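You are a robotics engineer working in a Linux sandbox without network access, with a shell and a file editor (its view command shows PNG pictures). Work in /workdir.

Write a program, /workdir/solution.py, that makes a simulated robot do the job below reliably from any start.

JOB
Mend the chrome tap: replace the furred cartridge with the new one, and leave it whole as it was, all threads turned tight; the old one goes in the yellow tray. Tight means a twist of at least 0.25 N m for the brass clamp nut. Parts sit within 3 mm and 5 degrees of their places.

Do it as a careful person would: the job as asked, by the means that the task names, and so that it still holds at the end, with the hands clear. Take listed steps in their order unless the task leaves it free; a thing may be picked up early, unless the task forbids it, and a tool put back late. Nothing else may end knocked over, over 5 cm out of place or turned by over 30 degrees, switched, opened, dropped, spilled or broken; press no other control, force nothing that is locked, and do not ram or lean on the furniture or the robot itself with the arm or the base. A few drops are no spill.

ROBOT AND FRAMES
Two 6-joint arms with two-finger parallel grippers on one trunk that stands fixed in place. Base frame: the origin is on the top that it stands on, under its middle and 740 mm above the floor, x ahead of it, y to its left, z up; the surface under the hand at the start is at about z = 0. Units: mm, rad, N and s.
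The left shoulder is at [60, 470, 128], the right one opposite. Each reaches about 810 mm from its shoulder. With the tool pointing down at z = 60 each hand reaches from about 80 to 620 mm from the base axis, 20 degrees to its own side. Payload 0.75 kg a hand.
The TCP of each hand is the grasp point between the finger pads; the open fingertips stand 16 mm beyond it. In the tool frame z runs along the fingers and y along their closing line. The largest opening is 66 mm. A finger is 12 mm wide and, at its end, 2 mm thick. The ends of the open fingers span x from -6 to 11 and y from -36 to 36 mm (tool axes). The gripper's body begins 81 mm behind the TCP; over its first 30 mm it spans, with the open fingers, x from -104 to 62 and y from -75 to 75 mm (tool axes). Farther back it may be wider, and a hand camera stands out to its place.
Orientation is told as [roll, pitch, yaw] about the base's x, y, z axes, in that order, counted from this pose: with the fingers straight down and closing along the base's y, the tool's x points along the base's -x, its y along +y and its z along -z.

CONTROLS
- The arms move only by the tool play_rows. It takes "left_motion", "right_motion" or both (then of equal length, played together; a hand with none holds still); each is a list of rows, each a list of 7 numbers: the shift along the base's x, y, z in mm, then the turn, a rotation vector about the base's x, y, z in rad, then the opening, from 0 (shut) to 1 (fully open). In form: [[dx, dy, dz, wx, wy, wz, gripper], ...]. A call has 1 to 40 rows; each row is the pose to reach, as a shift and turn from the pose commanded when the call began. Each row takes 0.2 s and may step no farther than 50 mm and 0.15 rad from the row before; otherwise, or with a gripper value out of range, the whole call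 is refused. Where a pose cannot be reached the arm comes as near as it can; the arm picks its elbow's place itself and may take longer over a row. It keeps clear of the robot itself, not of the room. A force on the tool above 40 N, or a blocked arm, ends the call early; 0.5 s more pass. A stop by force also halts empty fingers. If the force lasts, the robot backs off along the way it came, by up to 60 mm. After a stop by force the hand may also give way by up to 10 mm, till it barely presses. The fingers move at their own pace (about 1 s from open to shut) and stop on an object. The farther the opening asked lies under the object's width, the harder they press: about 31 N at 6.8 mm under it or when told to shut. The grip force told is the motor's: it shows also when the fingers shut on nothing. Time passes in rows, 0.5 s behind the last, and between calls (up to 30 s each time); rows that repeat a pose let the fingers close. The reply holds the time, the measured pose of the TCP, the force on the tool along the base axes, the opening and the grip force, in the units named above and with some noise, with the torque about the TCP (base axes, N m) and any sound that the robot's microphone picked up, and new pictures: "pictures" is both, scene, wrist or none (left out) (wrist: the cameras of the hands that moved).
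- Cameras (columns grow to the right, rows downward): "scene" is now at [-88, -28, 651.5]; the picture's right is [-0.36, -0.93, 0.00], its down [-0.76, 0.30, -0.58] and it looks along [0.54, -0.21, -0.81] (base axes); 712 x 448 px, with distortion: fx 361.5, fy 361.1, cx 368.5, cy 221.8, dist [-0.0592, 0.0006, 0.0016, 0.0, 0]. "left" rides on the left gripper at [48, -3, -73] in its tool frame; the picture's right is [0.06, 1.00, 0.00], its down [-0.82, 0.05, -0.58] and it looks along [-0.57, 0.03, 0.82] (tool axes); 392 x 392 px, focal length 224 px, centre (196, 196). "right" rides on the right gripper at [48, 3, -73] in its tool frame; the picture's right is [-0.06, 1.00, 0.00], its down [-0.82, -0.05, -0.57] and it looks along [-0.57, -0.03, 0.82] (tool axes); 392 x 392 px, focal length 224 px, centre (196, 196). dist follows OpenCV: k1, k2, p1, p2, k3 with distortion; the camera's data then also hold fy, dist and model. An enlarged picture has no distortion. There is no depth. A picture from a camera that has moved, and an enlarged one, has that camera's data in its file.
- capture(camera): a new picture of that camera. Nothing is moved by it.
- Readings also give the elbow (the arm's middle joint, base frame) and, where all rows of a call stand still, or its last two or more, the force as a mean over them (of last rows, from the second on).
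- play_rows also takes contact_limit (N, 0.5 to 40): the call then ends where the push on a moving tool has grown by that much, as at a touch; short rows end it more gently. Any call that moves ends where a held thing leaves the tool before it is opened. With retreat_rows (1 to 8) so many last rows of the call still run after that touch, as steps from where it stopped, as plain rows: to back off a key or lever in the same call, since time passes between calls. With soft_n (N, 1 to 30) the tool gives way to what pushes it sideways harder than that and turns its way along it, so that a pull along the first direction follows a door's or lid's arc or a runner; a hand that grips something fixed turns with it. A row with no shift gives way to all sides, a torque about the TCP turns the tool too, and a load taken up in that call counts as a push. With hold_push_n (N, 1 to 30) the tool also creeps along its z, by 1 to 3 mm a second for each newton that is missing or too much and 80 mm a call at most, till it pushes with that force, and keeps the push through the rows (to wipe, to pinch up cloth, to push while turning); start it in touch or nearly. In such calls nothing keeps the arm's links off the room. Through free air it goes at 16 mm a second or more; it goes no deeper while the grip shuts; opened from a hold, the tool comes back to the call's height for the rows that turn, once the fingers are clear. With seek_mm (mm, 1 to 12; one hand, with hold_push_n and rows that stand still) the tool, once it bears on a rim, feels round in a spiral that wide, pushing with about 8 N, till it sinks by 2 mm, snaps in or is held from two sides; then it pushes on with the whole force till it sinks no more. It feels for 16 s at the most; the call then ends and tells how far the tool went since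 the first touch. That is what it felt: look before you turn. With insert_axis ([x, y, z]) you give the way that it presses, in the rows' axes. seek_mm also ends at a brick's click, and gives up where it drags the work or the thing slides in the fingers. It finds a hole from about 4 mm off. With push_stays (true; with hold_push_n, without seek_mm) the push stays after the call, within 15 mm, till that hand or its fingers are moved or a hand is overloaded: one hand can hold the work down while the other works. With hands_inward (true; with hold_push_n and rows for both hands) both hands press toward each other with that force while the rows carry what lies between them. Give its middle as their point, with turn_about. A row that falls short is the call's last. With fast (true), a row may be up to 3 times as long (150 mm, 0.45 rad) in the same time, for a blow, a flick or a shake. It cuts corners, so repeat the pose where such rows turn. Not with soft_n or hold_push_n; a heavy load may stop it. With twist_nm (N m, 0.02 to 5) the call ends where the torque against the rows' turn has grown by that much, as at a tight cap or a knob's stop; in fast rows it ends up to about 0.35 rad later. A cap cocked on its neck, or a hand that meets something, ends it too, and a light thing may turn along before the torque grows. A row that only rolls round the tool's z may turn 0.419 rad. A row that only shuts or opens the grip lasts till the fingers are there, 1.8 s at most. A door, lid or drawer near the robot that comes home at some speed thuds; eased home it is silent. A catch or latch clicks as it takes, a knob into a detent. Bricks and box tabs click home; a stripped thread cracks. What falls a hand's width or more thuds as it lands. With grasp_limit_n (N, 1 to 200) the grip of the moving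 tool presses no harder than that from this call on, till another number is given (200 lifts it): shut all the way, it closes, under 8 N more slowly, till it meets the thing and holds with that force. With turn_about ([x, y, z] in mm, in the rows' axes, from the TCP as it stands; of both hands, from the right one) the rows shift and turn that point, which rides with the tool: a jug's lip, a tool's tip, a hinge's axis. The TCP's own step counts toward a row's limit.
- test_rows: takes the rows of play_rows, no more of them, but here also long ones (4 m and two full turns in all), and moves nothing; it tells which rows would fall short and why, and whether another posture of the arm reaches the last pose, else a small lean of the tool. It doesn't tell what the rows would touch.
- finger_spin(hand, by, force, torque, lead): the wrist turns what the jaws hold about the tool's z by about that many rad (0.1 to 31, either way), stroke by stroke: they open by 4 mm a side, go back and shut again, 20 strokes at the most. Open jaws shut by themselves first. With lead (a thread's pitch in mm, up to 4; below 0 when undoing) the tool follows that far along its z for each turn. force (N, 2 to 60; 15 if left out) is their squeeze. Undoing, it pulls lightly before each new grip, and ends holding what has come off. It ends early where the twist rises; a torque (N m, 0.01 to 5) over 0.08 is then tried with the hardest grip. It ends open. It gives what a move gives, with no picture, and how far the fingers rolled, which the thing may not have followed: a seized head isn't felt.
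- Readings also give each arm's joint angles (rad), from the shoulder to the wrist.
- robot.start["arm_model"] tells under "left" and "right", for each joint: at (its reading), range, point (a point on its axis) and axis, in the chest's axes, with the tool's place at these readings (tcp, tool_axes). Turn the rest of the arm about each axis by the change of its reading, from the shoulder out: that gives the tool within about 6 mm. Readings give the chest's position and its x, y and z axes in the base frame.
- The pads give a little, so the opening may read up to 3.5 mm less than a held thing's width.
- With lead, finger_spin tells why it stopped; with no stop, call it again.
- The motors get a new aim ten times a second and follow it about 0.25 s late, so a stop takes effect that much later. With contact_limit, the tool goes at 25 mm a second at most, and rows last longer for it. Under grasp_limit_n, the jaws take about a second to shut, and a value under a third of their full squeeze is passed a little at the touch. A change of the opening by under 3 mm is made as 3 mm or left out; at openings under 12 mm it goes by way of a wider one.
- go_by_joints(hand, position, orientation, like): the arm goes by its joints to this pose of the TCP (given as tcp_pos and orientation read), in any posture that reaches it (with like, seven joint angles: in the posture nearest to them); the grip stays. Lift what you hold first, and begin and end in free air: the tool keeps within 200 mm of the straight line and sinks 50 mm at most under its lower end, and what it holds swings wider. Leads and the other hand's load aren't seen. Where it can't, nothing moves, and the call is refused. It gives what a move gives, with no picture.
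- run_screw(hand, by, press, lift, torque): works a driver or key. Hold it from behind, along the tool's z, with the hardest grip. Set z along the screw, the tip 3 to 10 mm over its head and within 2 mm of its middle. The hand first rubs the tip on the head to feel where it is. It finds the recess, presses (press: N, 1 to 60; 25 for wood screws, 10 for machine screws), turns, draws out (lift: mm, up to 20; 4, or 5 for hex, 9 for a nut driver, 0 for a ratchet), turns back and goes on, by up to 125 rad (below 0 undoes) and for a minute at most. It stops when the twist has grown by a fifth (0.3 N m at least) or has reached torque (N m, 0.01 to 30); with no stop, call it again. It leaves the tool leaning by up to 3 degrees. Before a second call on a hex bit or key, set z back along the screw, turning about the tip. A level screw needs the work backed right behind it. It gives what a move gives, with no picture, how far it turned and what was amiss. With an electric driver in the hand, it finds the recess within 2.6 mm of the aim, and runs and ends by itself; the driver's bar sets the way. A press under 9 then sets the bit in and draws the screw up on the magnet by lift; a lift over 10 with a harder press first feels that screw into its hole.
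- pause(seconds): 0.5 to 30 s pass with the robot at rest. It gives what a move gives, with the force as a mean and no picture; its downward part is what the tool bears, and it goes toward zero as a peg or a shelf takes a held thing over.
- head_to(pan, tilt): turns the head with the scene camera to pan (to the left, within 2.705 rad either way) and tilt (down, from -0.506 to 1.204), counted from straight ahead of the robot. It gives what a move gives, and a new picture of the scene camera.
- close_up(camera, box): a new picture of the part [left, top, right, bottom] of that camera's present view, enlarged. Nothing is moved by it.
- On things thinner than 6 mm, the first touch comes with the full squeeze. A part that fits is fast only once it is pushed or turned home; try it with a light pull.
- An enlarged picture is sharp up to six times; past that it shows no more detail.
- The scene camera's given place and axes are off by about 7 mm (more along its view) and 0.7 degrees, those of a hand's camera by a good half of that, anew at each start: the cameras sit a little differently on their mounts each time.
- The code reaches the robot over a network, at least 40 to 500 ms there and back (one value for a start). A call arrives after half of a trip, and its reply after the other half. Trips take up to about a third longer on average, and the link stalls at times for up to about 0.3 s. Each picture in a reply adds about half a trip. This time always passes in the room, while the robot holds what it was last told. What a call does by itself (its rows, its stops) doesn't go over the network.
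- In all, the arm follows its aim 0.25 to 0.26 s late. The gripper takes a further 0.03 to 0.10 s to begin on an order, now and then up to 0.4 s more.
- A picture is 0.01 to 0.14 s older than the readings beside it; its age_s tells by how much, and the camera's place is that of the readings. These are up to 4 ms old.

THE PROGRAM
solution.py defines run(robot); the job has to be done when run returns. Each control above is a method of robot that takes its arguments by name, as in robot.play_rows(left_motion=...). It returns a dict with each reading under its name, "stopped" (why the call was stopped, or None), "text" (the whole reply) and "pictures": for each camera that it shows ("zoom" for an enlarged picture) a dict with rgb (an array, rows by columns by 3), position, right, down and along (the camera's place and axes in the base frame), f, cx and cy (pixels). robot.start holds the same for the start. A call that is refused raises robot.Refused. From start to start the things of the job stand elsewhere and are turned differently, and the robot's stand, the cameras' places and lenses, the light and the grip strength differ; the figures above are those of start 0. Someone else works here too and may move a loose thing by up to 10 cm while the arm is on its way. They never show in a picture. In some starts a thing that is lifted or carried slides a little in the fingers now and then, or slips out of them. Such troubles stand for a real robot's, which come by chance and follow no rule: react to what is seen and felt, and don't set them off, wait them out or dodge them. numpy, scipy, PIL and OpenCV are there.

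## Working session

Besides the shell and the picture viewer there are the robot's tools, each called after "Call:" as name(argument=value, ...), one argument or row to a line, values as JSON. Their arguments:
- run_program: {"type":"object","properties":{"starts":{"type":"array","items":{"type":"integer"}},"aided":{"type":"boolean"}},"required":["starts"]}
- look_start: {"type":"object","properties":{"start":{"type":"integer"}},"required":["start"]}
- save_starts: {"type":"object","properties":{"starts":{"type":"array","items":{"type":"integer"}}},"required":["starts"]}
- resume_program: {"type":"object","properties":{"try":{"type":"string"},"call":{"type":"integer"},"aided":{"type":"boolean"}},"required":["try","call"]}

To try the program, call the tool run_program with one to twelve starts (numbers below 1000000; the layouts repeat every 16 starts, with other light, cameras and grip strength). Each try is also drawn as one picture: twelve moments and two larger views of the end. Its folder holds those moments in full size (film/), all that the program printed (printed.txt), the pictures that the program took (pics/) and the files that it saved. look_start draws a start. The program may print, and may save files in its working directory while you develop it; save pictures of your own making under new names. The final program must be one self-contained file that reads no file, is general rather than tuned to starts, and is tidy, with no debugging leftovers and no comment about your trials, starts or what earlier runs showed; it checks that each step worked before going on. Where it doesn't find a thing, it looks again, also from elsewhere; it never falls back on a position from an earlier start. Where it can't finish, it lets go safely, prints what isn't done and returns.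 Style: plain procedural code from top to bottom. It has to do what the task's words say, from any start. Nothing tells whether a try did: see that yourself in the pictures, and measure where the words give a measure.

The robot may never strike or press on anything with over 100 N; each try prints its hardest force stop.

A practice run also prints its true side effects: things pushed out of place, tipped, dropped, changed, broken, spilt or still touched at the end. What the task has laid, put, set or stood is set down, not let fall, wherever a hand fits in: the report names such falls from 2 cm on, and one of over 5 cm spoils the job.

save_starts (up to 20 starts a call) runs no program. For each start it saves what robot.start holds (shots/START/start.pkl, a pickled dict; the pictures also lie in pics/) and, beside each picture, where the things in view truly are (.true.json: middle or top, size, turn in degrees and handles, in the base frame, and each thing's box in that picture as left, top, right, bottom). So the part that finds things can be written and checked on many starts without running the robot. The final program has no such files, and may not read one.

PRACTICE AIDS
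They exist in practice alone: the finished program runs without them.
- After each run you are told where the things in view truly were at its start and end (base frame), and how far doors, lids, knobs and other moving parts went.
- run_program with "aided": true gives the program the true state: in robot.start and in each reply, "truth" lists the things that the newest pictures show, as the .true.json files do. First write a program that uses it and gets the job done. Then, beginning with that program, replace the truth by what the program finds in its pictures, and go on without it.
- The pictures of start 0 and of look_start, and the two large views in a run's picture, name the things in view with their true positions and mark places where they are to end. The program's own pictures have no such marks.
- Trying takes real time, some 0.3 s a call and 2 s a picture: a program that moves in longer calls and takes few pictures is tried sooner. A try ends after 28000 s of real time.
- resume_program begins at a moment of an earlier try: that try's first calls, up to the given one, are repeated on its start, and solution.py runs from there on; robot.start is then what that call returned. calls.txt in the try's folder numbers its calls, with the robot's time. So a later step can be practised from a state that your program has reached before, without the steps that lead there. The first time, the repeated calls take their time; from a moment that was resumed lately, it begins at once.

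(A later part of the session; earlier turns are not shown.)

```bash
cd /workdir; sed -n 1,520p dev/final.py
```

```text
"""Mend the mixer tap: strip it, exchange the cartridge, and build it up again.

The left hand takes lever, shroud, nut and ring off and puts them back; the right hand exchanges the cartridges.
The arms' readings are several millimetres and degrees off, so each arm is first calibrated against the grain of the
granite slab under the tap. From then on places are told in the tap's frame: the origin is under the slab's middle,
x leads away from the robot, y to its left, and z is the base frame's. Poses are 4 x 4 matrices, lengths are in mm.
"""
import cv2
import numpy as np
from scipy.ndimage import map_coordinates
from scipy.optimize import least_squares
from scipy.spatial.transform import Rotation

# The workplace
MAT_Z, SLAB_Z, TRAY_Z = 9., 29., 39.
SLAB = np.array([65., 90.])  # half sizes of the slab
MAP = np.array([90., 115.])  # half sizes of the map that is made of it
RES = 2.                     # map pixels per mm
STEM_TOP = 158.
THREAD_START = 137.5         # height of the nut's top where its thread takes
PITCH = 1.5
TIGHT = .4                   # twist for the nut, N m

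# Each part is told from the middle of its top face.
#   arcs, flanks, dots, boxes: its edges; an arc is (radius, height, from, to), in degrees from the side that faces the
#       camera, a flank (radius, bottom, top), a box (half length, half width, height)
#   tint: its red and blue against its green, as logarithms, beyond the mat's
#   hold, slant, width: the height of the pads on it, the fingers' tilt, and what the gripper then reads
#   meets, guided, seat: the heights of its top where it first may touch the tap, where the tap guides it, and at home
#   slack: how far above its seat it may stay before it is pressed or turned home
PARTS = dict(
    lever=dict(arcs=[(22.2, 0, -60, 60), (24.25, -2, 0, 360)], dots=[-6.13, 6.13], radius=24, height=26, tint=(.17, 0),
               hold=-3, slant=10, width=46.7, meets=184, guided=174, seat=165, slack=5),
    shroud=dict(arcs=[(25.25, 0, 0, 360), (9.8, 0, 0, 360)], radius=25, height=38, tint=(.17, 0),
                hold=-14, slant=8, width=48.7, meets=171, guided=142, seat=139, slack=6),
    nut=dict(arcs=[(21.25, 0, 0, 360), (9.6, 0, 0, 360)], radius=21, height=27, tint=(.37, -.57),
             hold=-5, slant=8, width=40.3, meets=162, guided=139, seat=133, slack=7),
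    ring=dict(arcs=[(16.15, 0, 0, 360), (16.15, -9, -65, 65), (9.6, -1, -70, 70), (9.5, -8, 130, 230)],
              radius=16, height=9, tint=(1.1, -.17),
              hold=8, slant=5, width=30., meets=160, guided=147, seat=129, slack=3),
    cartridge=dict(arcs=[(12.5, -23.3, -100, 100), (12.5, -61, -70, 70), (9, -23.3, -70, 70), (9, -.7, -100, 100)],
                   flanks=[(12.5, -61, -23.3), (9, -23.3, -1)], radius=14, height=65.5, tint=(-.55, .65),
                   hold=-3, slant=28, width=16.5, meets=179, guided=168, seat=143.5, slack=9),
    stem=dict(arcs=[(12.5, -23.3, -90, 90), (9, -23.3, -70, 70), (9, -.7, -110, 110)], boxes=[(4.2, 4.2, 13.8)]),
    tray=dict(boxes=[(45, 55, 0), (40, 50, 0)], radius=48, height=30, tint=(.45, -1.)))

# The robot
DOWN = np.diag([-1., 1., -1.])                       # the tool's axes with the fingers straight down
TURNING = [0, 1, 3, 4, 5, 6]                         # the readings that belong to real joints
FRICTION = np.array([1.5, 12, 7, 4, 5, 3]) / 1000    # how far each joint trails its aim, rad
GIVE = np.array([5, 6.5, 6.5, 30, 19, 30]) / 1000    # how far each joint yields, rad per N m
STRAIGHTEST = .6                                     # the elbow is kept bent at least this far
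PADS = 4.                                            # the pads' middle along the tool's x
VIEW = [49, 0, 343, 294]                             # the useful part of a hand camera's picture

# Where the hands go
YAW = -35.                                           # of the left hand at the tap, degrees
BESIDE = (-30, 110)                                  # the left hand's way between tap and mat leads over here
PLACES = [(-95, 235), (0, 235), (-50, 150), (35, 145), (75, 230), (-135, 140)]  # for the parts taken off
AWAY = dict(left=np.array([-30., 40., 30.]), right=np.array([-25., -40., 20.]))  # the slope on which a hand leaves the tap
LOOKOUTS = [None, (-20, 190), (-130, 190)]           # the scene camera, then a hand's own over its side of the mat
STATIONS = dict(                                     # place, yaw and tilt of the tool for the calibration pictures
    left=[([-30, 90, 205], -70, 0), ([-10, 75, 200], -125, 0), ([-60, 40, 205], -25, 0), ([-70, 30, 205], 25, 0),
          ([-20, 30, 210], -50, 12), ([-50, 150, 200], -70, 15), ([-10, 150, 110], -90, 5), ([-90, 140, 100], -50, 10)],
    right=[([-60, -110, 200], 60, 0), ([-30, -115, 190], 120, 0), ([-110, -70, 205], 5, 0), ([-50, -120, 200], 65, 15),
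           ([-60, -150, 150], 70, 5), ([-120, -110, 140], 40, 0)])


class Trouble(Exception):
    """The job cannot go on."""


class Slipped(Trouble):
    """A part is not where it should be, and the step can be begun anew."""


# ---------------------------------------------------------------- poses

def pose(R, p):
    T = np.eye(4)
    T[:3, :3], T[:3, 3] = R, p
    return T


def inv(T):
    return pose(T[:3, :3].T, -T[:3, :3].T @ T[:3, 3])


def apply(T, points):
    return np.asarray(points, float) @ T[:3, :3].T + T[:3, 3]


def rotation(vector):
    return cv2.Rodrigues(np.asarray(vector, float))[0]


def small(v):
    """The pose given by a shift and a rotation vector."""
    return pose(Rotation.from_rotvec(v[3:]).as_matrix(), v[:3])


def gap(A, B):
    """The shift and rotation vector that lead from the pose B to the pose A."""
    return np.r_[A[:3, 3] - B[:3, 3], Rotation.from_matrix(A[:3, :3] @ B[:3, :3].T).as_rotvec()]


def moved(T, shift):
    return pose(T[:3, :3], T[:3, 3] + shift)


def at_height(T, z):
    return moved(T, [0, 0, z - T[2, 3]])


def turned(T, degrees):
    """T turned about its own z axis."""
    return T @ small([0, 0, 0, 0, 0, np.radians(degrees)])


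def heading(T):
    """The turn of a tool or part about the vertical, in degrees."""
    return np.degrees(np.arctan2(-T[0, 1], T[1, 1]))


def upright(xy, z, turn=0.):
    return pose(rotation([0, 0, np.radians(turn)]), [xy[0], xy[1], z])


def aimed(p, yaw, tilt=0.):
    """The tool pose at p, turned by yaw about the vertical, the fingers swung forward by tilt (degrees)."""
    return pose(rotation([0, 0, np.radians(yaw)]) @ rotation([0, -np.radians(tilt), 0]) @ DOWN, p)


def over(xy, z, yaw, tilt=0.):
    """The tool pose that has the middle of the pads over xy."""
    return aimed([xy[0], xy[1], z], yaw, tilt) @ pose(np.eye(3), [-PADS, 0, 0])


def holding(name, P, yaw, tilt=None):
    """The tool pose that grips the part standing at P."""
    return over(P[:2, 3], P[2, 3] + PARTS[name]['hold'], yaw, PARTS[name]['slant'] if tilt is None else tilt)


def rest_pose(hand):
    return aimed([-130, 230, 220], -45) if hand == 'left' else aimed([-130, -330, 230], 30)


# ---------------------------------------------------------------- cameras

def told_pose(pic):
    """The camera's pose in the base frame, as the robot tells it."""
    return pose(Rotation.from_matrix(np.array([pic['right'], pic['down'], pic['along']]).T).as_matrix(), pic['position'])


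def lens(pic):
    return np.array([[pic['f'], 0, pic['cx'] - .5], [0, pic.get('fy', pic['f']), pic['cy'] - .5], [0, 0, 1.]])


def project(K, T, points):
    c = apply(inv(T), points) @ K.T
    return c[..., :2] / np.maximum(c[..., 2:], 1e-6)


def project_distorted(pic, points):
    """The pixels of points in the camera's own frame, with the distortion of its lens."""
    distortion = np.array(pic.get('dist', np.zeros(5)), float)
    return cv2.projectPoints(np.reshape(points, (-1, 3)), np.zeros(3), np.zeros(3), lens(pic), distortion)[0][:, 0]


def box_round(job, points):
    """The box in the scene camera's view, of that view's shape, that holds these points."""
    pic = job['overview']
    px = project_distorted(pic, apply(inv(job['base'] @ told_pose(pic)), points))
    size = np.array(pic['rgb'].shape[1::-1], float)
    half = size / 2 * min(1, (np.ptp(px, axis=0) / size).max())
    middle = np.clip((px.min(0) + px.max(0)) / 2, half, size - half)
    return np.r_[middle - half, middle + half]


def plane_to_pixels(K, T, z):
    """The homography from the level plane at z to the picture of a camera at T."""
    W = inv(T)
    return K @ np.c_[W[:3, 0], W[:3, 1], W[:3, 2] * z + W[:3, 3]]


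def warp_points(H, xy):
    q = np.c_[xy, np.ones(len(xy))] @ H.T
    return q[:, :2] / q[:, 2:]


def top_view(img, H, half, res):
    """A picture redrawn on a plane: columns run along x, rows along y, both from -half."""
    A = np.array([[1 / res, 0, -half[0]], [0, 1 / res, -half[1]], [0, 0, 1]])
    size = tuple(int(2 * h * res) + 1 for h in half)
    return cv2.warpPerspective(img.astype(np.float32), H @ A, size, flags=cv2.INTER_LINEAR | cv2.WARP_INVERSE_MAP)


def sample(img, px):
    flat = px.reshape(-1, px.shape[-2], 2).astype(np.float32)
    return cv2.remap(img, flat[..., 0], flat[..., 1], cv2.INTER_LINEAR).reshape(px.shape[:-1] + img.shape[2:])


# ---------------------------------------------------------------- the slab as a landmark

def find_slab(pic):
    """The slab's middle and turn in the base frame, told from the teal mat that it stands on; None if that is not seen."""
    res, middle, half = .5, np.array([330., 0.]), np.array([330., 480.])
    x, y = np.meshgrid(*[np.arange(-h, h + 1e-6, 1 / res) + m for h, m in zip(half, middle)])
    px = project_distorted(pic, apply(inv(told_pose(pic)), np.stack([x, y, np.full_like(x, MAT_Z)], -1)))
    top = cv2.GaussianBlur(sample(pic['rgb'].astype(np.float32), px.reshape(x.shape + (2,))), (0, 0), 1)
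    green = np.log((top[..., 1] + 3) / (top[..., 0] + 3))
    green = (green - np.median(green[top[..., 1] > 30])) * (top[..., 1] > .8 * top[..., 2]) * (top[..., 1] > 15)
    for share in (.7, .6, .8, .5):
        teal = (green > share * cv2.blur(green, (120, 70)).max()).astype(np.uint8)
        teal = cv2.morphologyEx(teal, cv2.MORPH_OPEN, np.ones((3, 3), np.uint8))
        for contour in cv2.findContours(teal, cv2.RETR_EXTERNAL, cv2.CHAIN_APPROX_NONE)[0]:
            centre, size, angle = cv2.minAreaRect(contour)
            if abs(max(size) / res - 588) < 30 and abs(min(size) / res - 318) < 25:
                turn = np.radians((angle + 45) % 90 - 45)
                return np.array(centre) / res - half + middle + rotation([0, 0, turn])[:2, :2] @ [40, 0], turn
    return None


def square_up(img, H):
    """H shifted, turned and scaled till the slab's side edges and far edge lie where they belong, and what is left over."""
    probes = [((x, SLAB[1] * side), (0, side), 9) for x in (-18, 0, 18) for side in (-1, 1)]
    probes += [((SLAB[0], y), (1, 0), 6) for y in (-50, 50)]
    for reach in (22, 5, 3):
        top = top_view(img, H, MAP, RES)
        core = top[int((MAP[1] - 60) * RES):int((MAP[1] + 60) * RES), int((MAP[0] - 35) * RES):int((MAP[0] + 35) * RES)]
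        teal = top[..., 1] - np.median(core[..., 1] / (core[..., 0] + 1)) * top[..., 0]
        across = np.arange(-reach - 4, reach + 4.01, .25)
        rows, gaps = [], []
        for middle, normal, half in probes:
            middle, normal = np.array(middle, float), np.array(normal, float)
            along = np.linspace(-half, half, 25)[:, None] * [-normal[1], normal[0]]
            px = (middle + across[:, None, None] * normal + along + MAP) * RES
            profile = map_coordinates(teal, [px[..., 1], px[..., 0]], order=1, mode='nearest').mean(1)
            step = np.convolve(profile, np.r_[np.ones(8), -np.ones(8)], 'same')
            step[:16] = step[-16:] = 0
            i = int(np.argmax(step))
            low, high = profile[i - 10:i - 5].mean(), profile[i + 5:i + 10].mean()
            gaps.append(across[i + 5] - .125 - .25 * np.clip((profile[i - 5:i + 5] - low) / (high - low + 1e-6), 0, 1).sum())
            rows.append([normal[0], normal[1], middle @ normal, normal[1] * middle[0] - normal[0] * middle[1]])
        fit = least_squares(lambda v: np.array(rows) @ v - gaps, np.zeros(4), loss='soft_l1', f_scale=.5)
        x, y, a, b = fit.x
        H = H @ np.array([[1 + a, -b, x], [b, 1 + a, y], [0, 0, 1]])
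    return H, fit.fun


def grain(gray, res):
    root = np.sqrt(np.maximum(gray, 0) + 4)
    return cv2.GaussianBlur(root, (0, 0), .7 * res) - cv2.GaussianBlur(root, (0, 0), 4 * res)


def make_map(img, H):
    """The slab's grain from above, and the spots on it that are matched."""
    fine = grain(top_view(img.mean(2), H, MAP, RES), RES)
    spots = np.array([(x, y) for x in np.arange(-56, 57, 7.) for y in np.arange(-80, 81, 7.27)])
    return dict(rgb=img, H=H, fine=fine, coarse=fine[::2, ::2].copy(), spots=np.round(spots))


def match(slab, gray, K, T, res, size, reach, least):
    """Spots of the map and where the picture shows them on the slab's plane, if the camera is at T."""
    H, known = plane_to_pixels(K, T, SLAB_Z), slab['fine' if res == RES else 'coarse']
    scale = np.linalg.norm(T[:3, 3] - [0, 0, SLAB_Z]) / K[0, 0] * res
    if scale < .8:
        gray = cv2.GaussianBlur(gray, (0, 0), .45 / scale)
    shown = grain(top_view(gray, H, MAP + reach, res), res)
    h, r = int(size * res), int(reach * res)
    spots, seen = [], []
    for xy in slab['spots'][::1 if reach < 8 else 2]:
        if (np.abs(xy) + size > SLAB).any():
            continue
        u, v = ((xy + MAP) * res).astype(int)
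        patch = known[v - h:v + h + 1, u - h:u + h + 1]
        score = cv2.matchTemplate(shown[v - h:v + h + 2 * r + 1, u - h:u + h + 2 * r + 1], patch, cv2.TM_CCOEFF_NORMED)
        _, best, _, (i, j) = cv2.minMaxLoc(score)
        if best < least or not (0 < i < 2 * r and 0 < j < 2 * r):
            continue
        beside = (score[j, i - 1], score[j, i + 1]), (score[j - 1, i], score[j + 1, i])
        between = [.5 * (a - b) / (a + b - 2 * best - 1e-9) for a, b in beside]
        spots.append(xy)
        seen.append(xy + (np.array([i, j]) + between - r) / res)
    return np.array(spots).reshape(-1, 2), np.array(seen).reshape(-1, 2), H


def locate(slab, pic, guess, wide=True):
    """A camera's true pose T from the slab's grain, its uncertainty in degrees and the matches; None if too few."""
    gray, K, T = pic['rgb'].astype(np.float32).mean(2), lens(pic), guess
    rounds = [(1, 11, 45, .5, 3.), (1, 9, 10, .6, 1.2), (2, 7, 3, .75, .6), (2, 7, 2, .8, .4)]
    for res, size, reach, least, tolerance in rounds[0 if wide else 1:]:
        spots, seen, H = match(slab, gray, K, T, res, size, reach, least)
        if len(spots) < 6:
            return None
        _, agree = cv2.estimateAffine2D(spots, seen, ransacReprojThreshold=tolerance, maxIters=3000)
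        if agree is None or agree.sum() < 6:
            return None
        agree = agree.ravel() > 0 if reach > 2 else np.ones(len(agree), bool)
        spots, px = spots[agree], warp_points(H, seen[agree])
        points, mm = np.c_[spots, np.full(len(spots), SLAB_Z)], np.linalg.norm(T[:3, 3] - [0, 0, SLAB_Z]) / K[0, 0]
        prior = np.repeat([.01, 2.], 3) * tolerance / 3
        fit = least_squares(lambda v: np.r_[(project(K, T @ small(v), points) - px).ravel() * mm, v * prior], np.zeros(6),
                            loss='soft_l1', f_scale=tolerance / 4, x_scale=[100] * 3 + [1] * 3)
        T = T @ small(fit.x)
    misses = fit.fun[:-6].reshape(-1, 2)
    good = np.hypot(*misses.T) < .45
    if good.sum() < 12:
        return None
    covariance = np.linalg.inv(fit.jac.T @ fit.jac) * np.mean(misses[good] ** 2) * 4
    return dict(T=T, K=K, spots=spots[good], px=px[good], mm=mm, sigma=np.degrees(np.sqrt(np.trace(covariance[3:, 3:]))))


def true_shape(views):
    """The stretch, shear and keystone of the map that make all views of it agree."""
    def bend(v):
        return np.array([[1 + v[0], v[1], 0], [0, 1, 0], [v[2] / 100, v[3] / 100, 1]])

    def gaps(v):
        out = [v[:4] * 5]
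        for view, change in zip(views, v[4:].reshape(-1, 6)):
            points = np.c_[warp_points(bend(v), view['spots']), np.full(len(view['spots']), SLAB_Z)]
            out.append((project(view['K'], view['T'] @ small(change), points) - view['px']).ravel() * view['mm'])
        return np.concatenate(out)
    return bend(least_squares(gaps, np.zeros(4 + 6 * len(views)), x_scale='jac').x)


# ---------------------------------------------------------------- outlines and colours
# An outline is an array whose rows hold a point of an edge and the edge's direction there.

def line(a, b, n=12):
    a, b = np.array(a, float), np.array(b, float)
    return np.c_[a + np.linspace(.08, .92, n)[:, None] * (b - a), np.tile((b - a) / np.linalg.norm(b - a), (n, 1))]


def circle(r, z, start=0, end=360, n=60):
    a = np.radians(np.linspace(start, end, n, endpoint=False))
    return np.c_[r * np.cos(a), r * np.sin(a), np.full(n, z), -np.sin(a), np.cos(a), np.zeros(n)]


def finger_outline(width):
    """The edges of the fingertips at this opening, in the tool's frame."""
    edges = []
    for side in (-1, 1):
        mirror = np.array([1, side, 1.])
        front, back = np.array([4.8, width / 2, 16]), np.array([-4.8, width / 2 - .1, 16])
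        ends = (front, back), (front + [0, 2, 0], front + [3.52, 8.41, -16]), (back, back + [-6.19, 1.67, -16])
        edges += [line(a * mirror, b * mirror) for a, b in ends]
    return np.vstack(edges) + [4.05, 0, -.8, 0, 0, 0]


def outline_of(part, P, eye):
    """The edges that a part at the pose P shows to an eye."""
    x, y, _ = apply(inv(P), eye)
    facing = [circle(r, z, a, b, int(np.clip(r * (b - a) / 100, 16, 70))) for r, z, a, b in part.get('arcs', [])]
    for r, low, high in part.get('flanks', []):
        a = np.arccos(r / max(r, np.hypot(x, y)))
        for foot in r * np.array([[np.cos(a), -np.sin(a)], [np.cos(a), np.sin(a)]]):
            facing.append(line(np.r_[foot, low], np.r_[foot, high], int((high - low) / 2)))
    fixed = [circle(3, 0, n=20) + [0, offset, 0, 0, 0, 0] for offset in part.get('dots', [])]
    for a, b, z in part.get('boxes', []):
        corners = [(a, b, z), (-a, b, z), (-a, -b, z), (a, -b, z)]
        fixed += [line(corners[i - 1], corners[i]) for i in range(4)]
    groups = (turned(P, np.degrees(np.arctan2(y, x))), facing), (P, fixed)
    return np.vstack([np.c_[apply(Q, edge[:, :3]), edge[:, 3:] @ Q[:3, :3].T] for Q, edges in groups for edge in edges])


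def drawn(K, T, outline):
    """The pixels of an outline and their normals, for a camera at T."""
    px = project(K, T, outline[..., :3])
    along = project(K, T, outline[..., :3] + .05 * outline[..., 3:]) - px
    return px, along[..., ::-1] * [1, -1] / (np.linalg.norm(along, axis=-1, keepdims=True) + 1e-12)


def slopes(pic, blur):
    root = cv2.GaussianBlur(np.sqrt(pic['rgb'].astype(np.float32) + 4), (0, 0), blur)
    return cv2.Sobel(root, cv2.CV_32F, 1, 0, scale=.125 * blur), cv2.Sobel(root, cv2.CV_32F, 0, 1, scale=.125 * blur)


def edge_strength(slope, px, normal):
    """How strongly the colour changes at these pixels across, and not along, the expected edge; 1 is a clear edge."""
    gx, gy = sample(slope[0], px), sample(slope[1], px)
    nx, ny = normal[..., :1], normal[..., 1:]
    return 4 * np.maximum(np.linalg.norm(gx * nx + gy * ny, axis=-1) - np.linalg.norm(gy * nx - gx * ny, axis=-1), 0)


def fit_outline(views, spread, tries=(), reaches=(8, 5, 3, 2)):
    """The numbers v that lay outlines on the pictures' edges, and the share of the outlines that was seen.

    Each view is a picture and a function of v that gives pixels and normals. The best of the tries is refined;
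    spread tells how far from zero each number is expected.
    """
    spread, v = np.array(spread, float), np.zeros(len(spread))
    if len(tries):
        coarse = [(slopes(pic, 2.), draw) for pic, draw in views]
        scores = [np.mean([np.minimum(edge_strength(slope, *draw(t)), 1).mean() for slope, draw in coarse]) for t in tries]
        v = np.array(tries[int(np.argmax(scores))], float)
    fine = [(slopes(pic, 1.2), draw) for pic, draw in views]
    for reach in reaches:
        across, marks = np.arange(-reach, reach + .01, .25), []
        for slope, draw in fine:
            px, normal = draw(v)
            strength = edge_strength(slope, px[:, None] + across[:, None] * normal[:, None], normal[:, None])
            i = np.argmax(strength * (1 - .5 * (across / reach) ** 2), 1)
            weight = np.clip(strength[np.arange(len(i)), i] / .4, 0, 1) * (np.abs(across[i]) < reach)
            marks.append((draw, px + across[i, None] * normal, normal, weight))

        def gaps(u):
            return np.concatenate([((draw(u * spread)[0] - at) * n).sum(1) * w for draw, at, n, w in marks] + [.3 * u])
        fit = least_squares(gaps, v / spread, loss='cauchy', f_scale=max(.6, reach / 4), diff_step=1e-4, x_scale=1.)
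        v = fit.x * spread
    weight = np.concatenate([mark[3] for mark in marks])
    return v, np.mean((np.abs(fit.fun[:len(weight)]) < 1.2 * weight) & (weight > .4))


def grid(reach, step):
    axes = [np.arange(-np.ceil(r / step), np.ceil(r / step) + 1) * step for r in reach]
    return np.stack(np.meshgrid(*axes), -1).reshape(-1, len(reach))


def scan(pic, slope, outline, shifts):
    """How well an outline lies on the picture's edges at each of these shifts."""
    scores = []
    for some in np.array_split(shifts, len(shifts) // 2000 + 1):
        px, normal = drawn(lens(pic), pic['T'], outline + np.c_[some, 0 * some][:, None])
        scores.append(np.minimum(edge_strength(slope, px, normal), 1).mean(1))
    return np.concatenate(scores)


def fit_part(pic, part, guess, reach, freedom=(0, 0, 0), turns=(0,)):
    """The pose of a part near the guess, and the share of its outline that was seen.

    It is sought within reach along its own axes and at each of the turns (degrees);
    freedom tells how far it may then lean and turn (rad).
    """
    K, eye = lens(pic), pic['T'][:3, 3]
    scale = K[0, 0] / np.linalg.norm(guess[:3, 3] - eye)
    wide = np.array(reach) * (np.array(reach) > 1)
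    step = max(2.5 / scale, (np.prod(2 * wide[wide > 0]) * len(turns) / 20000) ** (1 / (wide > 0).sum()))
    shifts, slope = grid(wide, step) @ guess[:3, :3].T, slopes(pic, .8 * step * scale)
    scores = np.array([scan(pic, slope, outline_of(part, turned(guess, turn), eye), shifts) for turn in turns])
    i, j = np.unravel_index(np.argmax(scores), scores.shape)

    def placed(v):
        return turned(moved(guess, shifts[j]) @ small(np.r_[v[:5], 0]), turns[i] + np.degrees(v[5]))
    spread = np.maximum(np.r_[np.minimum(reach, 5), freedom], [1e-3] * 3 + [1e-5] * 3)
    v, seen = fit_outline([(pic, lambda v: drawn(K, pic['T'], outline_of(part, placed(v), eye)))], spread, reaches=(4, 3, 2))
    return placed(v), seen


def colours_at(pic, P, points):
    return sample(cv2.blur(pic['rgb'].astype(np.float32), (5, 5)), project(lens(pic), pic['T'], apply(P, points)))


def colour_match(pic, name):
    """Places on and round the mat, and how well a patch of the part's colour and size shows at each."""
    part, middle, half = PARTS[name], np.array([-40., 0.]), np.array([230., 380.])
    z = MAT_Z + (25 if name == 'cartridge' else part['height'])
    top = top_view(pic['rgb'], plane_to_pixels(lens(pic), moved(pic['T'], np.r_[-middle, 0]), z), half, .5)
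    colour, shown = np.log((top[..., ::2] + 8) / (top[..., 1:2] + 8)), top.max(2) > 0
    y, x = np.mgrid[:len(top), :top.shape[1]] * 2 - half[::-1, None, None]
    on_mat = colour[shown & (np.abs(x) < 150) & (np.abs(y) < 280)]
    mat = np.median(on_mat[on_mat[:, 0] <= np.median(on_mat[:, 0])], 0) if len(on_mat) else 0
    like = shown * np.clip(1.3 - 1.7 * np.linalg.norm(colour - mat - part['tint'], axis=2) / np.linalg.norm(part['tint']), 0, 1)
    r = np.hypot(*np.mgrid[-32:33, -32:33]) * 2 - part['radius']
    inside, outside = r < 0, (r > 5) & (r < 15)
    score = cv2.filter2D(like.astype(np.float32), -1, inside / inside.sum() - outside / outside.sum())
    return np.stack([x, y], -1) + middle, score


def colour_spots(pic, name):
    """The places where the part may be, by its colour, the likeliest first."""
    places, score = colour_match(pic, name)
    spots = []
    while len(spots) < 4 and score.max() > .15:
        spots.append(places[np.unravel_index(np.argmax(score), score.shape)])
        score[np.linalg.norm(places - spots[-1], axis=2) < 1.6 * PARTS[name]['radius']] = 0
    return spots


# ---------------------------------------------------------------- the arms and their errors
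# All that is known is kept in the dict job: the newest readings (now), the sounds heard, the base frame's pose in the
# tap's frame (base), the slab's map, the tap's axis, the places of the loose parts, and a dict for each arm.

def act(job, control, **arguments):
    reply = getattr(job['robot'], control)(**arguments)
    if 'left_tcp_pos' in reply:
        job['now'] = reply
    job['heard'] += ' '.join(text for text in reply['text'].split('\n') if text.startswith('heard'))
    return reply


def picture(job, camera, box=None):
    if box is None:
        return act(job, 'capture', camera=camera)['pictures'][camera]
    return act(job, 'close_up', camera=camera, box=[int(round(b)) for b in box])['pictures']['zoom']


def read_pose(job, hand):
    """The tool's pose in the base frame, as the robot tells it."""
    now = job['now']
    return pose(Rotation.from_euler('xyz', now[hand + '_orientation']).as_matrix() @ DOWN, now[hand + '_tcp_pos'])


def opening(job, hand):
    return job['now'][hand + '_gripper_width']


def new_arm(job, hand):
    """An arm's geometry and state: mount is its camera's pose on the tool, axis the tool's z as last commanded."""
    start = job['now']
    model, chest = start['arm_model'][hand], np.array(start['chest position'], float)
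    at, points, axes, limits = (np.array(model[key], float)[TURNING] for key in ('at', 'point', 'axis', 'range'))
    return dict(at=at, points=points + chest, axes=axes / np.linalg.norm(axes, axis=1, keepdims=True), range=limits,
                home=pose(Rotation.from_matrix(np.array(model['tool_axes']).T).as_matrix(), np.array(model['tcp']) + chest),
                mount=inv(read_pose(job, hand)) @ told_pose(start['pictures'][hand]),
                errors=np.zeros(24), trim=np.eye(4), views=[], grip=1., axis=DOWN[:, 2], load=None)


def chain(arm, q):
```

```bash
cd /workdir; sed -n 520,980p dev/final.py
```

```text
def chain(arm, q):
    """The tool's pose in the base frame and the Jacobian, for a faultless arm at the joint angles q."""
    T, axes, points = np.eye(4), [], []
    for angle, axis, point in zip(q - arm['at'], arm['axes'], arm['points']):
        axes.append(T[:3, :3] @ axis)
        points.append(apply(T, point))
        R = rotation(axis * angle)
        T = T @ pose(R, point - R @ point)
    T = T @ arm['home']
    return T, np.r_[np.cross(axes, T[:3, 3] - points).T, np.transpose(axes)]


def joints(job, hand):
    """The joint readings, made to agree with the finer reading of the tool's pose."""
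    q, weight = np.array(job['now'][hand + '_joint angles'], float)[TURNING], np.repeat([1., 200.], 3)
    T, J = chain(job[hand], q)
    J = J * weight[:, None]
    return q + np.linalg.solve(J.T @ J + 3000 * np.eye(6), J.T @ (gap(read_pose(job, hand), T) * weight))


def bent_tool(job, arm, q, errors):
    """The tool in the tap's frame, given the joints' offsets and sag and the errors of foot and flange."""
    T, J = chain(arm, q)
    load = -(J[:3] + np.cross(J[3:].T, -110 * T[:3, 2]).T)[2] / 500
    bent = chain(arm, q + errors[:6] + errors[6:12] * load)[0]
    return small(errors[12:18]) @ job['base'] @ bent @ small(np.r_[errors[18:21], 0, 0, 0])


def tool_at(job, hand, q):
    return job[hand]['trim'] @ bent_tool(job, job[hand], q, job[hand]['errors'])


def tool(job, hand):
    """The tool's true pose."""
    return tool_at(job, hand, joints(job, hand))


def calibrate(job, hand):
    """Fit the arm's errors, and its camera's turn about the fingertips, to the pictures of the slab."""
    arm, tips = job[hand], pose(np.eye(3), [0, 0, 16])
    spread = np.r_[[.05] * 6, .001, .03, .05, .03, .03, .001, 8, 8, 8, .006, .006, .02, .3, .3, .7, .007, .007, .007]

    def camera(errors):
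        return tips @ small(np.r_[0, 0, 0, errors[21:]]) @ inv(tips) @ arm['finger_mount']

    def gaps(u):
        misses = [gap(bent_tool(job, arm, view['q'], u * spread) @ camera(u * spread), view['T']) / max(1, view['sigma'] / .15)
                  for view in arm['views']]
        return np.r_[np.ravel(misses / np.repeat([.4, .0017], 3)), u]
    errors = spread * least_squares(gaps, arm['errors'] / spread, loss='soft_l1', f_scale=2., max_nfev=12).x
    arm.update(errors=errors, trim=np.eye(4), mount=camera(errors))


def joints_for(job, hand, goal, q=None):
    """Joint angles that bring the true tool to the goal, and what is left over in mm; far out the tool leans."""
    arm, weight = job[hand], np.repeat([1., 45.], 3)
    q = joints(job, hand) if q is None else q
    for _ in range(30):
        miss, J = gap(goal, tool_at(job, hand, q)) * weight, chain(arm, q)[1] * weight[:, None]
        step = np.linalg.solve(J.T @ J + 2 * np.eye(6), J.T @ miss)
        if q[2] + step[2] < STRAIGHTEST:
            others, bend = J * (np.arange(6) != 2), STRAIGHTEST - q[2]
            step = np.linalg.solve(others.T @ others + 2 * np.eye(6), others.T @ (miss - J[:, 2] * bend))
            step[2] = bend
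        q = np.clip(q + step / max(1, np.abs(step).max() / .4), *arm['range'].T)
        if np.abs(step).max() < 1e-4:
            break
    return q, np.linalg.norm(miss)


def lag(job, hand, q):
    """How far friction holds each joint behind its aim, as the motors' torques tell."""
    T, J = chain(job[hand], q)
    at_wrist = J[:3] + np.cross(J[3:].T, -199.7 * T[:3, 2]).T
    return -GIVE * (at_wrist.T @ job['now'][hand + '_contact_force'] / 1000 + J[3:].T @ job['now'][hand + '_wrist_torque'])


def bearing(job, hand, xy):
    """The direction from the hand's shoulder to a place, in degrees."""
    x, y = np.array(xy) - apply(job['base'], job[hand]['points'][0])[:2]
    return np.degrees(np.arctan2(y, x))


# ---------------------------------------------------------------- moves

def play(job, hand, rows, fingers=None, **options):
    arm = job[hand]
    if fingers is not None:
        arm['grip'] = float(fingers)
    reply = act(job, 'play_rows', **{hand + '_motion': [[float(x) for x in row] + [arm['grip']] for row in rows]}, **options)
    reset = 'the measured one' in reply['text']
    arm['axis'] = read_pose(job, hand)[:3, 2] if reset else rotation(rows[-1][3:]) @ arm['axis']
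    return reply


def grip(job, hand, fingers):
    """Set the fingers, from 0 (shut) to 1 (open), and give the width that they come to."""
    if fingers:
        job[hand]['load'] = None
    play(job, hand, [np.zeros(6)], fingers)
    return opening(job, hand)


def ramp(change, pace):
    n = max(1, int(np.ceil(max(np.linalg.norm(change[:3]) / min(pace, 30), np.linalg.norm(change[3:]) / min(.095, pace / 180)))))
    return [change * (i + 1) / n for i in range(n)]


def rows_to(job, hand, goal, pace):
    """Rows that take the true tool straight to the goal, each joint's aim leading by what its friction takes."""
    arm, start, q = job[hand], tool(job, hand), joints(job, hand)
    behind = np.clip(lag(job, hand, q), -FRICTION, FRICTION)
    rows, moving, stirred = [np.zeros(6)], np.zeros(6), np.zeros(6)
    for step in ramp(gap(goal, start), pace):
        on_way, last = pose(rotation(step[3:]) @ start[:3, :3], start[:3, 3] + step[:3]), q
        q, short = joints_for(job, hand, on_way, last)
        if short > 15:
            raise Trouble('the %s hand cannot reach %s' % (hand, on_way[:3, 3].round()))
        moving = np.clip(moving + (q - last) / .04, -1, 1)
        stirred = np.maximum(stirred, np.abs(moving))
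        row, excess = gap(chain(arm, q + FRICTION * moving - stirred * behind)[0], read_pose(job, hand)), np.inf
        while excess > 1:
            stride = row - rows[-1]
            excess = max(np.linalg.norm(stride[:3]) / 48, np.linalg.norm(stride[3:]) / .135, 1)
            rows.append(rows[-1] + stride / excess)
    return rows[1:]


def row_for(job, hand, change):
    """The row that moves the true tool by a small shift and turn."""
    arm, here = job[hand], tool(job, hand)
    q = joints_for(job, hand, pose(rotation(change[3:]) @ here[:3, :3], here[:3, 3] + change[:3]))[0]
    return gap(chain(arm, q)[0], chain(arm, joints(job, hand))[0])


def go(job, hand, goal, pace=25., fingers=None):
    """Move the tool to the goal, at about pace mm a row; a move that a lost load cuts short is left at that."""
    for _ in range(3):
        reply = play(job, hand, rows_to(job, hand, goal, pace), fingers)
        if np.linalg.norm(gap(goal, tool(job, hand))[:3]) < 30 or 'left the tool' in reply['text']:
            return
        if 'force' in (reply['stopped'] or ''):
            break
    raise Trouble('the %s hand does not get to %s' % (hand, goal[:3, 3].round()))


def settle(job, hand, goal, within=1.5):
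    """Correct the tool's pose till it is at the goal."""
    for _ in range(4):
        miss = gap(goal, tool(job, hand))
        if np.linalg.norm(miss[:2]) < within and abs(miss[2]) < 1.7 * within and np.linalg.norm(miss[3:]) < .025:
            return
        go(job, hand, goal)


def approach(job, hand, goal, leg=14.):
    """Go straight up or down to the goal in short legs, righting the course after each."""
    for _ in range(3 + int(abs(tool(job, hand)[2, 3] - goal[2, 3]) / leg)):
        rest = tool(job, hand)[2, 3] - goal[2, 3]
        if abs(rest) < 4:
            return
        go(job, hand, moved(goal, [0, 0, rest * (1 - 1 / np.ceil(abs(rest) / leg))]), 7)


def creep(job, hand, goal, step=2.5):
    """Go straight up or down to the goal in small steps, righting the course at each; false if something is in the way."""
    way, least, idle = np.sign(gap(goal, tool(job, hand))[2]), np.inf, 0
    while True:
        miss = gap(goal, tool(job, hand))
        rest, resisted = way * miss[2], -way * job['now'][hand + '_contact_force'][2] > 8.5 + way
        least, idle = (rest, 0) if rest < least - 1 else (least, idle + 1)
        if rest < (4 if resisted else 1) or idle > (1 if resisted else 7):
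            return rest < 4
        stride = min(step, rest + 1.5) * np.clip(1.8 - 2 * np.hypot(*miss[:2]) / step, .4, 1)
        change = np.r_[.7 * np.clip(miss[:2], -3, 3), way * stride, np.clip(.4 * miss[3:], -.02, .02)]
        play(job, hand, [row_for(job, hand, change)])


def push_down(job, hand, force, rows=10, **options):
    down = row_for(job, hand, np.array([0, 0, -10., 0, 0, 0]))[:3]
    play(job, hand, [np.zeros(6)] * rows, hold_push_n=force, insert_axis=(down / np.linalg.norm(down)).tolist(), **options)


def roll(job, angle, pitch=0., pace=.4, **options):
    """Roll the left hand anticlockwise about its own axis, or the held part's, along a thread; gives why it stopped."""
    up, n = -job['left']['axis'], int(np.ceil(abs(angle) / pace))
    if job['left']['grip'] == 0:
        options['turn_about'] = (PADS * read_pose(job, 'left')[:3, 0]).tolist()
    rows = [np.r_[up * pitch / (2 * np.pi), up] * angle * (i + 1) / n for i in range(max(n, 1))]
    return play(job, 'left', rows, **options)['stopped'] or ''


def wind_to(job, angle):
    """Roll the open left hand till its last joint reads angle; a wobble on the way shows where that joint's axis lies."""
    arm, whole = job['left'], angle - joints(job, 'left')[5]
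    legs = int(np.ceil(abs(whole) / 3.2))
    for _ in range(legs):
        before = read_pose(job, 'left')[:3, 2]
        roll(job, whole / legs)
        wobble = read_pose(job, 'left')[:3, 2] - before
        if np.linalg.norm(wobble) > .025 and abs(whole) > 1.5:
            R = rotation(-arm['axis'] * whole / legs)
            axis = arm['axis'] + R @ np.linalg.pinv(R - np.eye(3), 1e-3) @ wobble
            arm['axis'] = axis / np.linalg.norm(axis)


def let_go(job, hand):
    """Open the hand and raise it; fingers that are shut on nothing rise first."""
    if opening(job, hand) > 5:
        grip(job, hand, 1)
    approach(job, hand, at_height(tool(job, hand), max(190, tool(job, hand)[2, 3])), 25)
    if job[hand]['grip'] < 1:
        grip(job, hand, 1)
    if hand == 'left' and abs(joints(job, hand)[5] - .4) > 1.5:
        wind_to(job, .4)


def come_near_tap(job):
    go(job, 'left', moved(over(job['axis'], 190, YAW), AWAY['left']), 30, 1.)


def leave_tap(job, hand):
    go(job, hand, moved(tool(job, hand), AWAY[hand]), 12)


def withdraw(job, hand):
    """Take the hand up and away to its place of rest."""
    here = tool(job, hand)
    if np.linalg.norm(gap(rest_pose(hand), here)[:3]) < 30:
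        return
    if here[2, 3] < 185:
        approach(job, hand, at_height(here, 190), 25 if np.hypot(*here[:2, 3]) < 90 else 200)
    if np.hypot(*here[:2, 3]) < 40:
        leave_tap(job, hand)
    go(job, hand, rest_pose(hand), 30)


# ---------------------------------------------------------------- getting ready

def map_slab(job):
    """Find the tap with the scene camera, set the tap's frame by it, and make a map of its slab."""
    for pan, tilt in ((0, .95), (0, .8), (.3, .95), (-.3, .95)):
        job['overview'] = act(job, 'head_to', pan=pan, tilt=tilt)['pictures']['scene']
        found = find_slab(job['overview'])
        if found is None:
            continue
        job['base'] = inv(upright(found[0], 0, np.degrees(found[1])))
        near = picture(job, 'scene', box_round(job, [(x, y, SLAB_Z) for x in (-88, 88) for y in (-113, 113)]))
        H, misfit = square_up(near['rgb'], plane_to_pixels(lens(near), job['base'] @ told_pose(near), SLAB_Z))
        if np.abs(misfit).max() < 2:
            job['slab'] = make_map(near['rgb'], H)
            return
    raise Trouble('the tap was not found')


def find_fingers(job, hand):
    """Learn where the hand's camera sits from the fingertips in its pictures."""
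    arm, side = job[hand], 1 if hand == 'left' else -1
    tries = [(x, y, z, 0, 0, 0) for x in np.arange(-12, 12.1, .75) for y in np.arange(-12, 12.1, .75) for z in range(-12, 13, 3)]
    for x, yaw in ((-100, -60), (-150, -10), (-60, -90)):
        go(job, hand, aimed([x, 200 * side, 200], yaw * side), 40)
        views = []
        for fingers in (.35, 1.):
            play(job, hand, [np.zeros(6)] * 2, fingers)
            pic = picture(job, hand, [88, 68, 304, 284])
            outline = finger_outline(opening(job, hand))
            views.append((pic, lambda v, K=lens(pic), outline=outline: drawn(K, arm['mount'] @ small(v), outline)))
        v, seen = fit_outline(views, [5, 5, 5, .004, .004, .007], tries)
        if seen > .7:
            arm['finger_mount'] = arm['mount'] = arm['mount'] @ small(v)
            return
    raise Trouble('the %s camera does not make out its fingers' % hand)


def survey(job, hand):
    """Take pictures of the slab from several sides, and note the camera's true pose and the joint angles for each."""
    arm = job[hand]
    for station in STATIONS[hand]:
        if joints_for(job, hand, aimed(*station))[1] > 1:
            continue
        go(job, hand, aimed(*station), 35)
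        act(job, 'pause', seconds=.5)
        pic, q = picture(job, hand, VIEW), joints(job, hand)
        view = locate(job['slab'], pic, tool_at(job, hand, q) @ arm['mount'])
        if view is not None:
            arm['views'].append(dict(view, q=q, pic=pic))
            if len(arm['views']) < 3:
                calibrate(job, hand)
    if len(arm['views']) < 4:
        raise Trouble('the %s camera does not make out the slab' % hand)


def refine_map(job, hand):
    """Take the scene camera's errors out of the map, by the hand camera's views of the slab."""
    views = job[hand]['views']
    for _ in range(2):
        rgb, H = job['slab']['rgb'], job['slab']['H']
        job['slab'] = make_map(rgb, square_up(rgb, H @ np.linalg.inv(true_shape(views)))[0])
        for view in views:
            view.update(locate(job['slab'], view['pic'], view['T'], False) or {})


def get_ready(job):
    """Find the tap and calibrate both arms."""
    for hand in ('left', 'right'):
        job[hand] = new_arm(job, hand)
    for hand, side in (('left', 1), ('right', -1)):
        go(job, hand, aimed([210, 320 * side, 280], -45 * side), 30)
    map_slab(job)
    for hand in ('left', 'right'):
        find_fingers(job, hand)
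        survey(job, hand)
        if hand == 'left':
            refine_map(job, hand)
        calibrate(job, hand)
        go(job, hand, rest_pose(hand), 30)


# ---------------------------------------------------------------- looking for parts

def look(job, hand, box=VIEW):
    """A picture of the hand's camera with its true pose T, which is checked against the slab where that shows."""
    act(job, 'pause', seconds=.5)
    arm, pic = job[hand], picture(job, hand, box)
    reckoned = bent_tool(job, arm, joints(job, hand), arm['errors'])
    view = locate(job['slab'], pic, tool(job, hand) @ arm['mount'], False) if box is VIEW else None
    if view is not None and view['sigma'] < (.7 if np.hypot(*reckoned[:2, 3]) < 40 else .3):
        arm['trim'] = small(gap(view['T'] @ inv(reckoned @ arm['mount']), np.eye(4)))
    pic['T'] = tool(job, hand) @ arm['mount']
    return pic


def look_round(job, hand, lookout):
    """A wide picture of the mat: the hand camera's from over the lookout, or the scene camera's if there is none."""
    withdraw(job, hand)
    if lookout is not None:
        side = 1 if hand == 'left' else -1
        go(job, hand, over((lookout[0], lookout[1] * side), 215, -45 * side), 30)
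        return look(job, hand, None)
    withdraw(job, 'right' if hand == 'left' else 'left')
    pic = picture(job, 'scene', box_round(job, [(x, y, z) for x in (-240, 140) for y in (-340, 340) for z in (0, 60)]))
    pic['T'] = job['base'] @ told_pose(pic)
    return pic


def see_on_tap(job, name, rise, most=np.inf):
    """The pose of a part on the tap, sought up to rise above its seat; None if none of three sides shows it under most."""
    seat = PARTS[name]['seat']
    guess, reach = upright(job['axis'], seat + .4 * rise), (.7, .7, .6 * rise) if rise else (3, 3, 0)
    for yaw in (YAW, YAW - 25, YAW + 25):
        go(job, 'left', over(job['axis'], 190, yaw), 20, 1.)
        P, seen = fit_part(look(job, 'left'), PARTS[name], guess, reach, (0, 0, .1 * (name == 'lever')))
        if seen > .6 and P[2, 3] < seat + most:
            return P
    return None


def see_stem(job):
    """The pose of the cartridge in the tap, its y axis along the dark bar on its neck; None if it is not made out."""
    wide, guess = look(job, 'left'), upright(job['axis'], 146)
    middle = project(lens(wide), wide['T'], guess[:3, 3]) * (VIEW[2] - VIEW[0]) / len(wide['rgb']) + VIEW[:2]
    pic = look(job, 'left', np.r_[middle - 65, middle + 65])
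    P, seen = fit_part(pic, PARTS['stem'], guess, (4, 4, 3), (.01, .01, .05), range(0, 90, 6))
    eye = apply(inv(P), pic['T'][:3, 3])
    along_y, along_x = colours_at(pic, P, [(0, 6.3 * np.sign(eye[1]), 0), (6.3 * np.sign(eye[0]), 0, 0)]).sum(1)
    return turned(P, 90 * (along_x < along_y)) if seen > .65 else None


def see_on_mat(job, hand, name, xy, reach):
    """The pose of a part that stands on the mat within reach of xy; None if outline and colour do not show it."""
    pic, part = look(job, hand), PARTS[name]
    P, seen = fit_part(pic, part, upright(xy, MAT_Z + part['height']), (reach, reach, 0))
    if name == 'lever':
        P, seen = fit_part(pic, part, P, (2, 2, 0), (0, 0, .1), range(0, 180, 10))
        red = colours_at(pic, P, [(0, y, 0) for y in part['dots']])[:, 0]
        P = turned(P, 180 * (red[0] > red[1]))
    places, score = colour_match(pic, name)
    tinted = score[np.linalg.norm(places - P[:2, 3], axis=2) < 20].max(initial=0) > .1
    expected = np.linalg.norm(P[:2, 3] - xy) < 2
    return P if seen > (.9 if not tinted else .45 if expected else .65) else None


def inspect(job, hand, name, xy):
    """Look at a place on the mat from above; the part's pose if it is there."""
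    above = holding(name, upright(xy, MAT_Z + PARTS[name]['height']), YAW if hand == 'left' else bearing(job, hand, xy))
    if joints_for(job, hand, at_height(above, 130))[1] > 5:
        return None
    here = tool(job, hand)
    if here[2, 3] < 110:
        go(job, hand, at_height(here, 130), 25)
    if here[2, 3] > 150 or abs(xy[1]) < 100:
        go(job, hand, at_height(above, 170 if abs(xy[1]) > 100 else 200), 30, 1.)
    go(job, hand, at_height(above, 125 if abs(xy[1]) > 70 else 190), 25, 1.)
    return see_on_mat(job, hand, name, xy, 30)


def find(job, hand, name):
    """The pose of a loose part: where it last was, or else where a wide picture shows its colour."""
    P = inspect(job, hand, name, job['places'][name][:2, 3]) if name in job['places'] else None
    others = [Q[:2, 3] for other, Q in job['places'].items() if other != name]
    for lookout in LOOKOUTS:
        if P is not None:
            break
        for xy in colour_spots(look_round(job, hand, lookout), name):
            if P is None and all(np.linalg.norm(xy - other) > 25 for other in others):
                P = inspect(job, hand, name, xy)
    if P is None:
        raise Trouble('the %s was not found' % name)
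    job['places'][name] = P
    return P


def find_tray(job):
    """The pose of the yellow tray's rim, and the picture that shows it."""
    for lookout in LOOKOUTS:
        pic = look_round(job, 'right', lookout)
        fits = [fit_part(pic, PARTS['tray'], upright(xy, TRAY_Z), (35, 35, 0), (0, 0, .05), range(-90, 90, 6))
                for xy in colour_spots(pic, 'tray')[:2]]
        P, seen = max(fits, key=lambda fit: fit[1], default=(None, 0))
        if seen > .5:
            return P, pic
    raise Trouble('the yellow tray was not found')


# ---------------------------------------------------------------- holding parts

def obstacles(job, name):
    """Points on the tops of the tap, its slab, the leaflet behind the mat, and the other parts that lie about."""
    edges = [circle(25, 165), line((0, 10, 106), (-170, 10, 106)), line((0, -10, 106), (-170, -10, 106))]
    edges += [line((-75, y, 33), (75, y, 33), 20) for y in (-98, 98)]
    edges += [line((134 + .7 * z, -200, z), (134 + .7 * z, 200, z), 30) for z in (20, 70, 120)]
    points = [edge[:, :3] for edge in edges]
    for other, P in job['places'].items():
        if other != name:
            points.append(apply(P, circle(PARTS[other]['radius'], 0)[:, :3]))
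        if other == 'lever':
            points += [apply(P, line((-28, y, 0), (-95, y, 0))[:, :3]) for y in (-7, 7)]
    return np.vstack(points)


def clear_yaw(job, hand, name, P):
    """A yaw, as near the usual one as may be, at which the open hand gets down round the part at P."""
    usual = bearing(job, hand, P[:2, 3]) if hand == 'right' else YAW + heading(P) * (name == 'lever')
    points, levels, half = obstacles(job, name), [-81, -60, 15], min(33, PARTS[name]['width'] / 2 + 10)

    def merit(change):
        goal = holding(name, P, usual + change)
        x, y, z = apply(inv(goal), points).T
        room = np.max([z - 15, np.abs(y) - np.interp(z, levels, [75, half + 41, half + 2]),
                       x - np.interp(z, levels, [62, 40, 9]), np.interp(z, levels, [-104, -30, -1]) - x], 0)
        return min(room.min(), 7) - abs(change) / 100 - joints_for(job, hand, goal)[1]
    return usual + max((0, -15, 15, 55, 70, 85) if name == 'lever' else range(-90, 91, 15), key=merit)


def take_hold(job, hand, name, P):
    """Shut the fingers on the part that stands at P, and note its pose in them (held); true if they have it."""
    arm, width = job[hand], grip(job, hand, 0)
    T = tool(job, hand)
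    arm['load'], arm['held'] = name, inv(T) @ upright(P[:2, 3], P[2, 3], heading(P if name == 'lever' else T))
    arm['held'][1, 3] = 0
    job['places'].pop(name, None)
```

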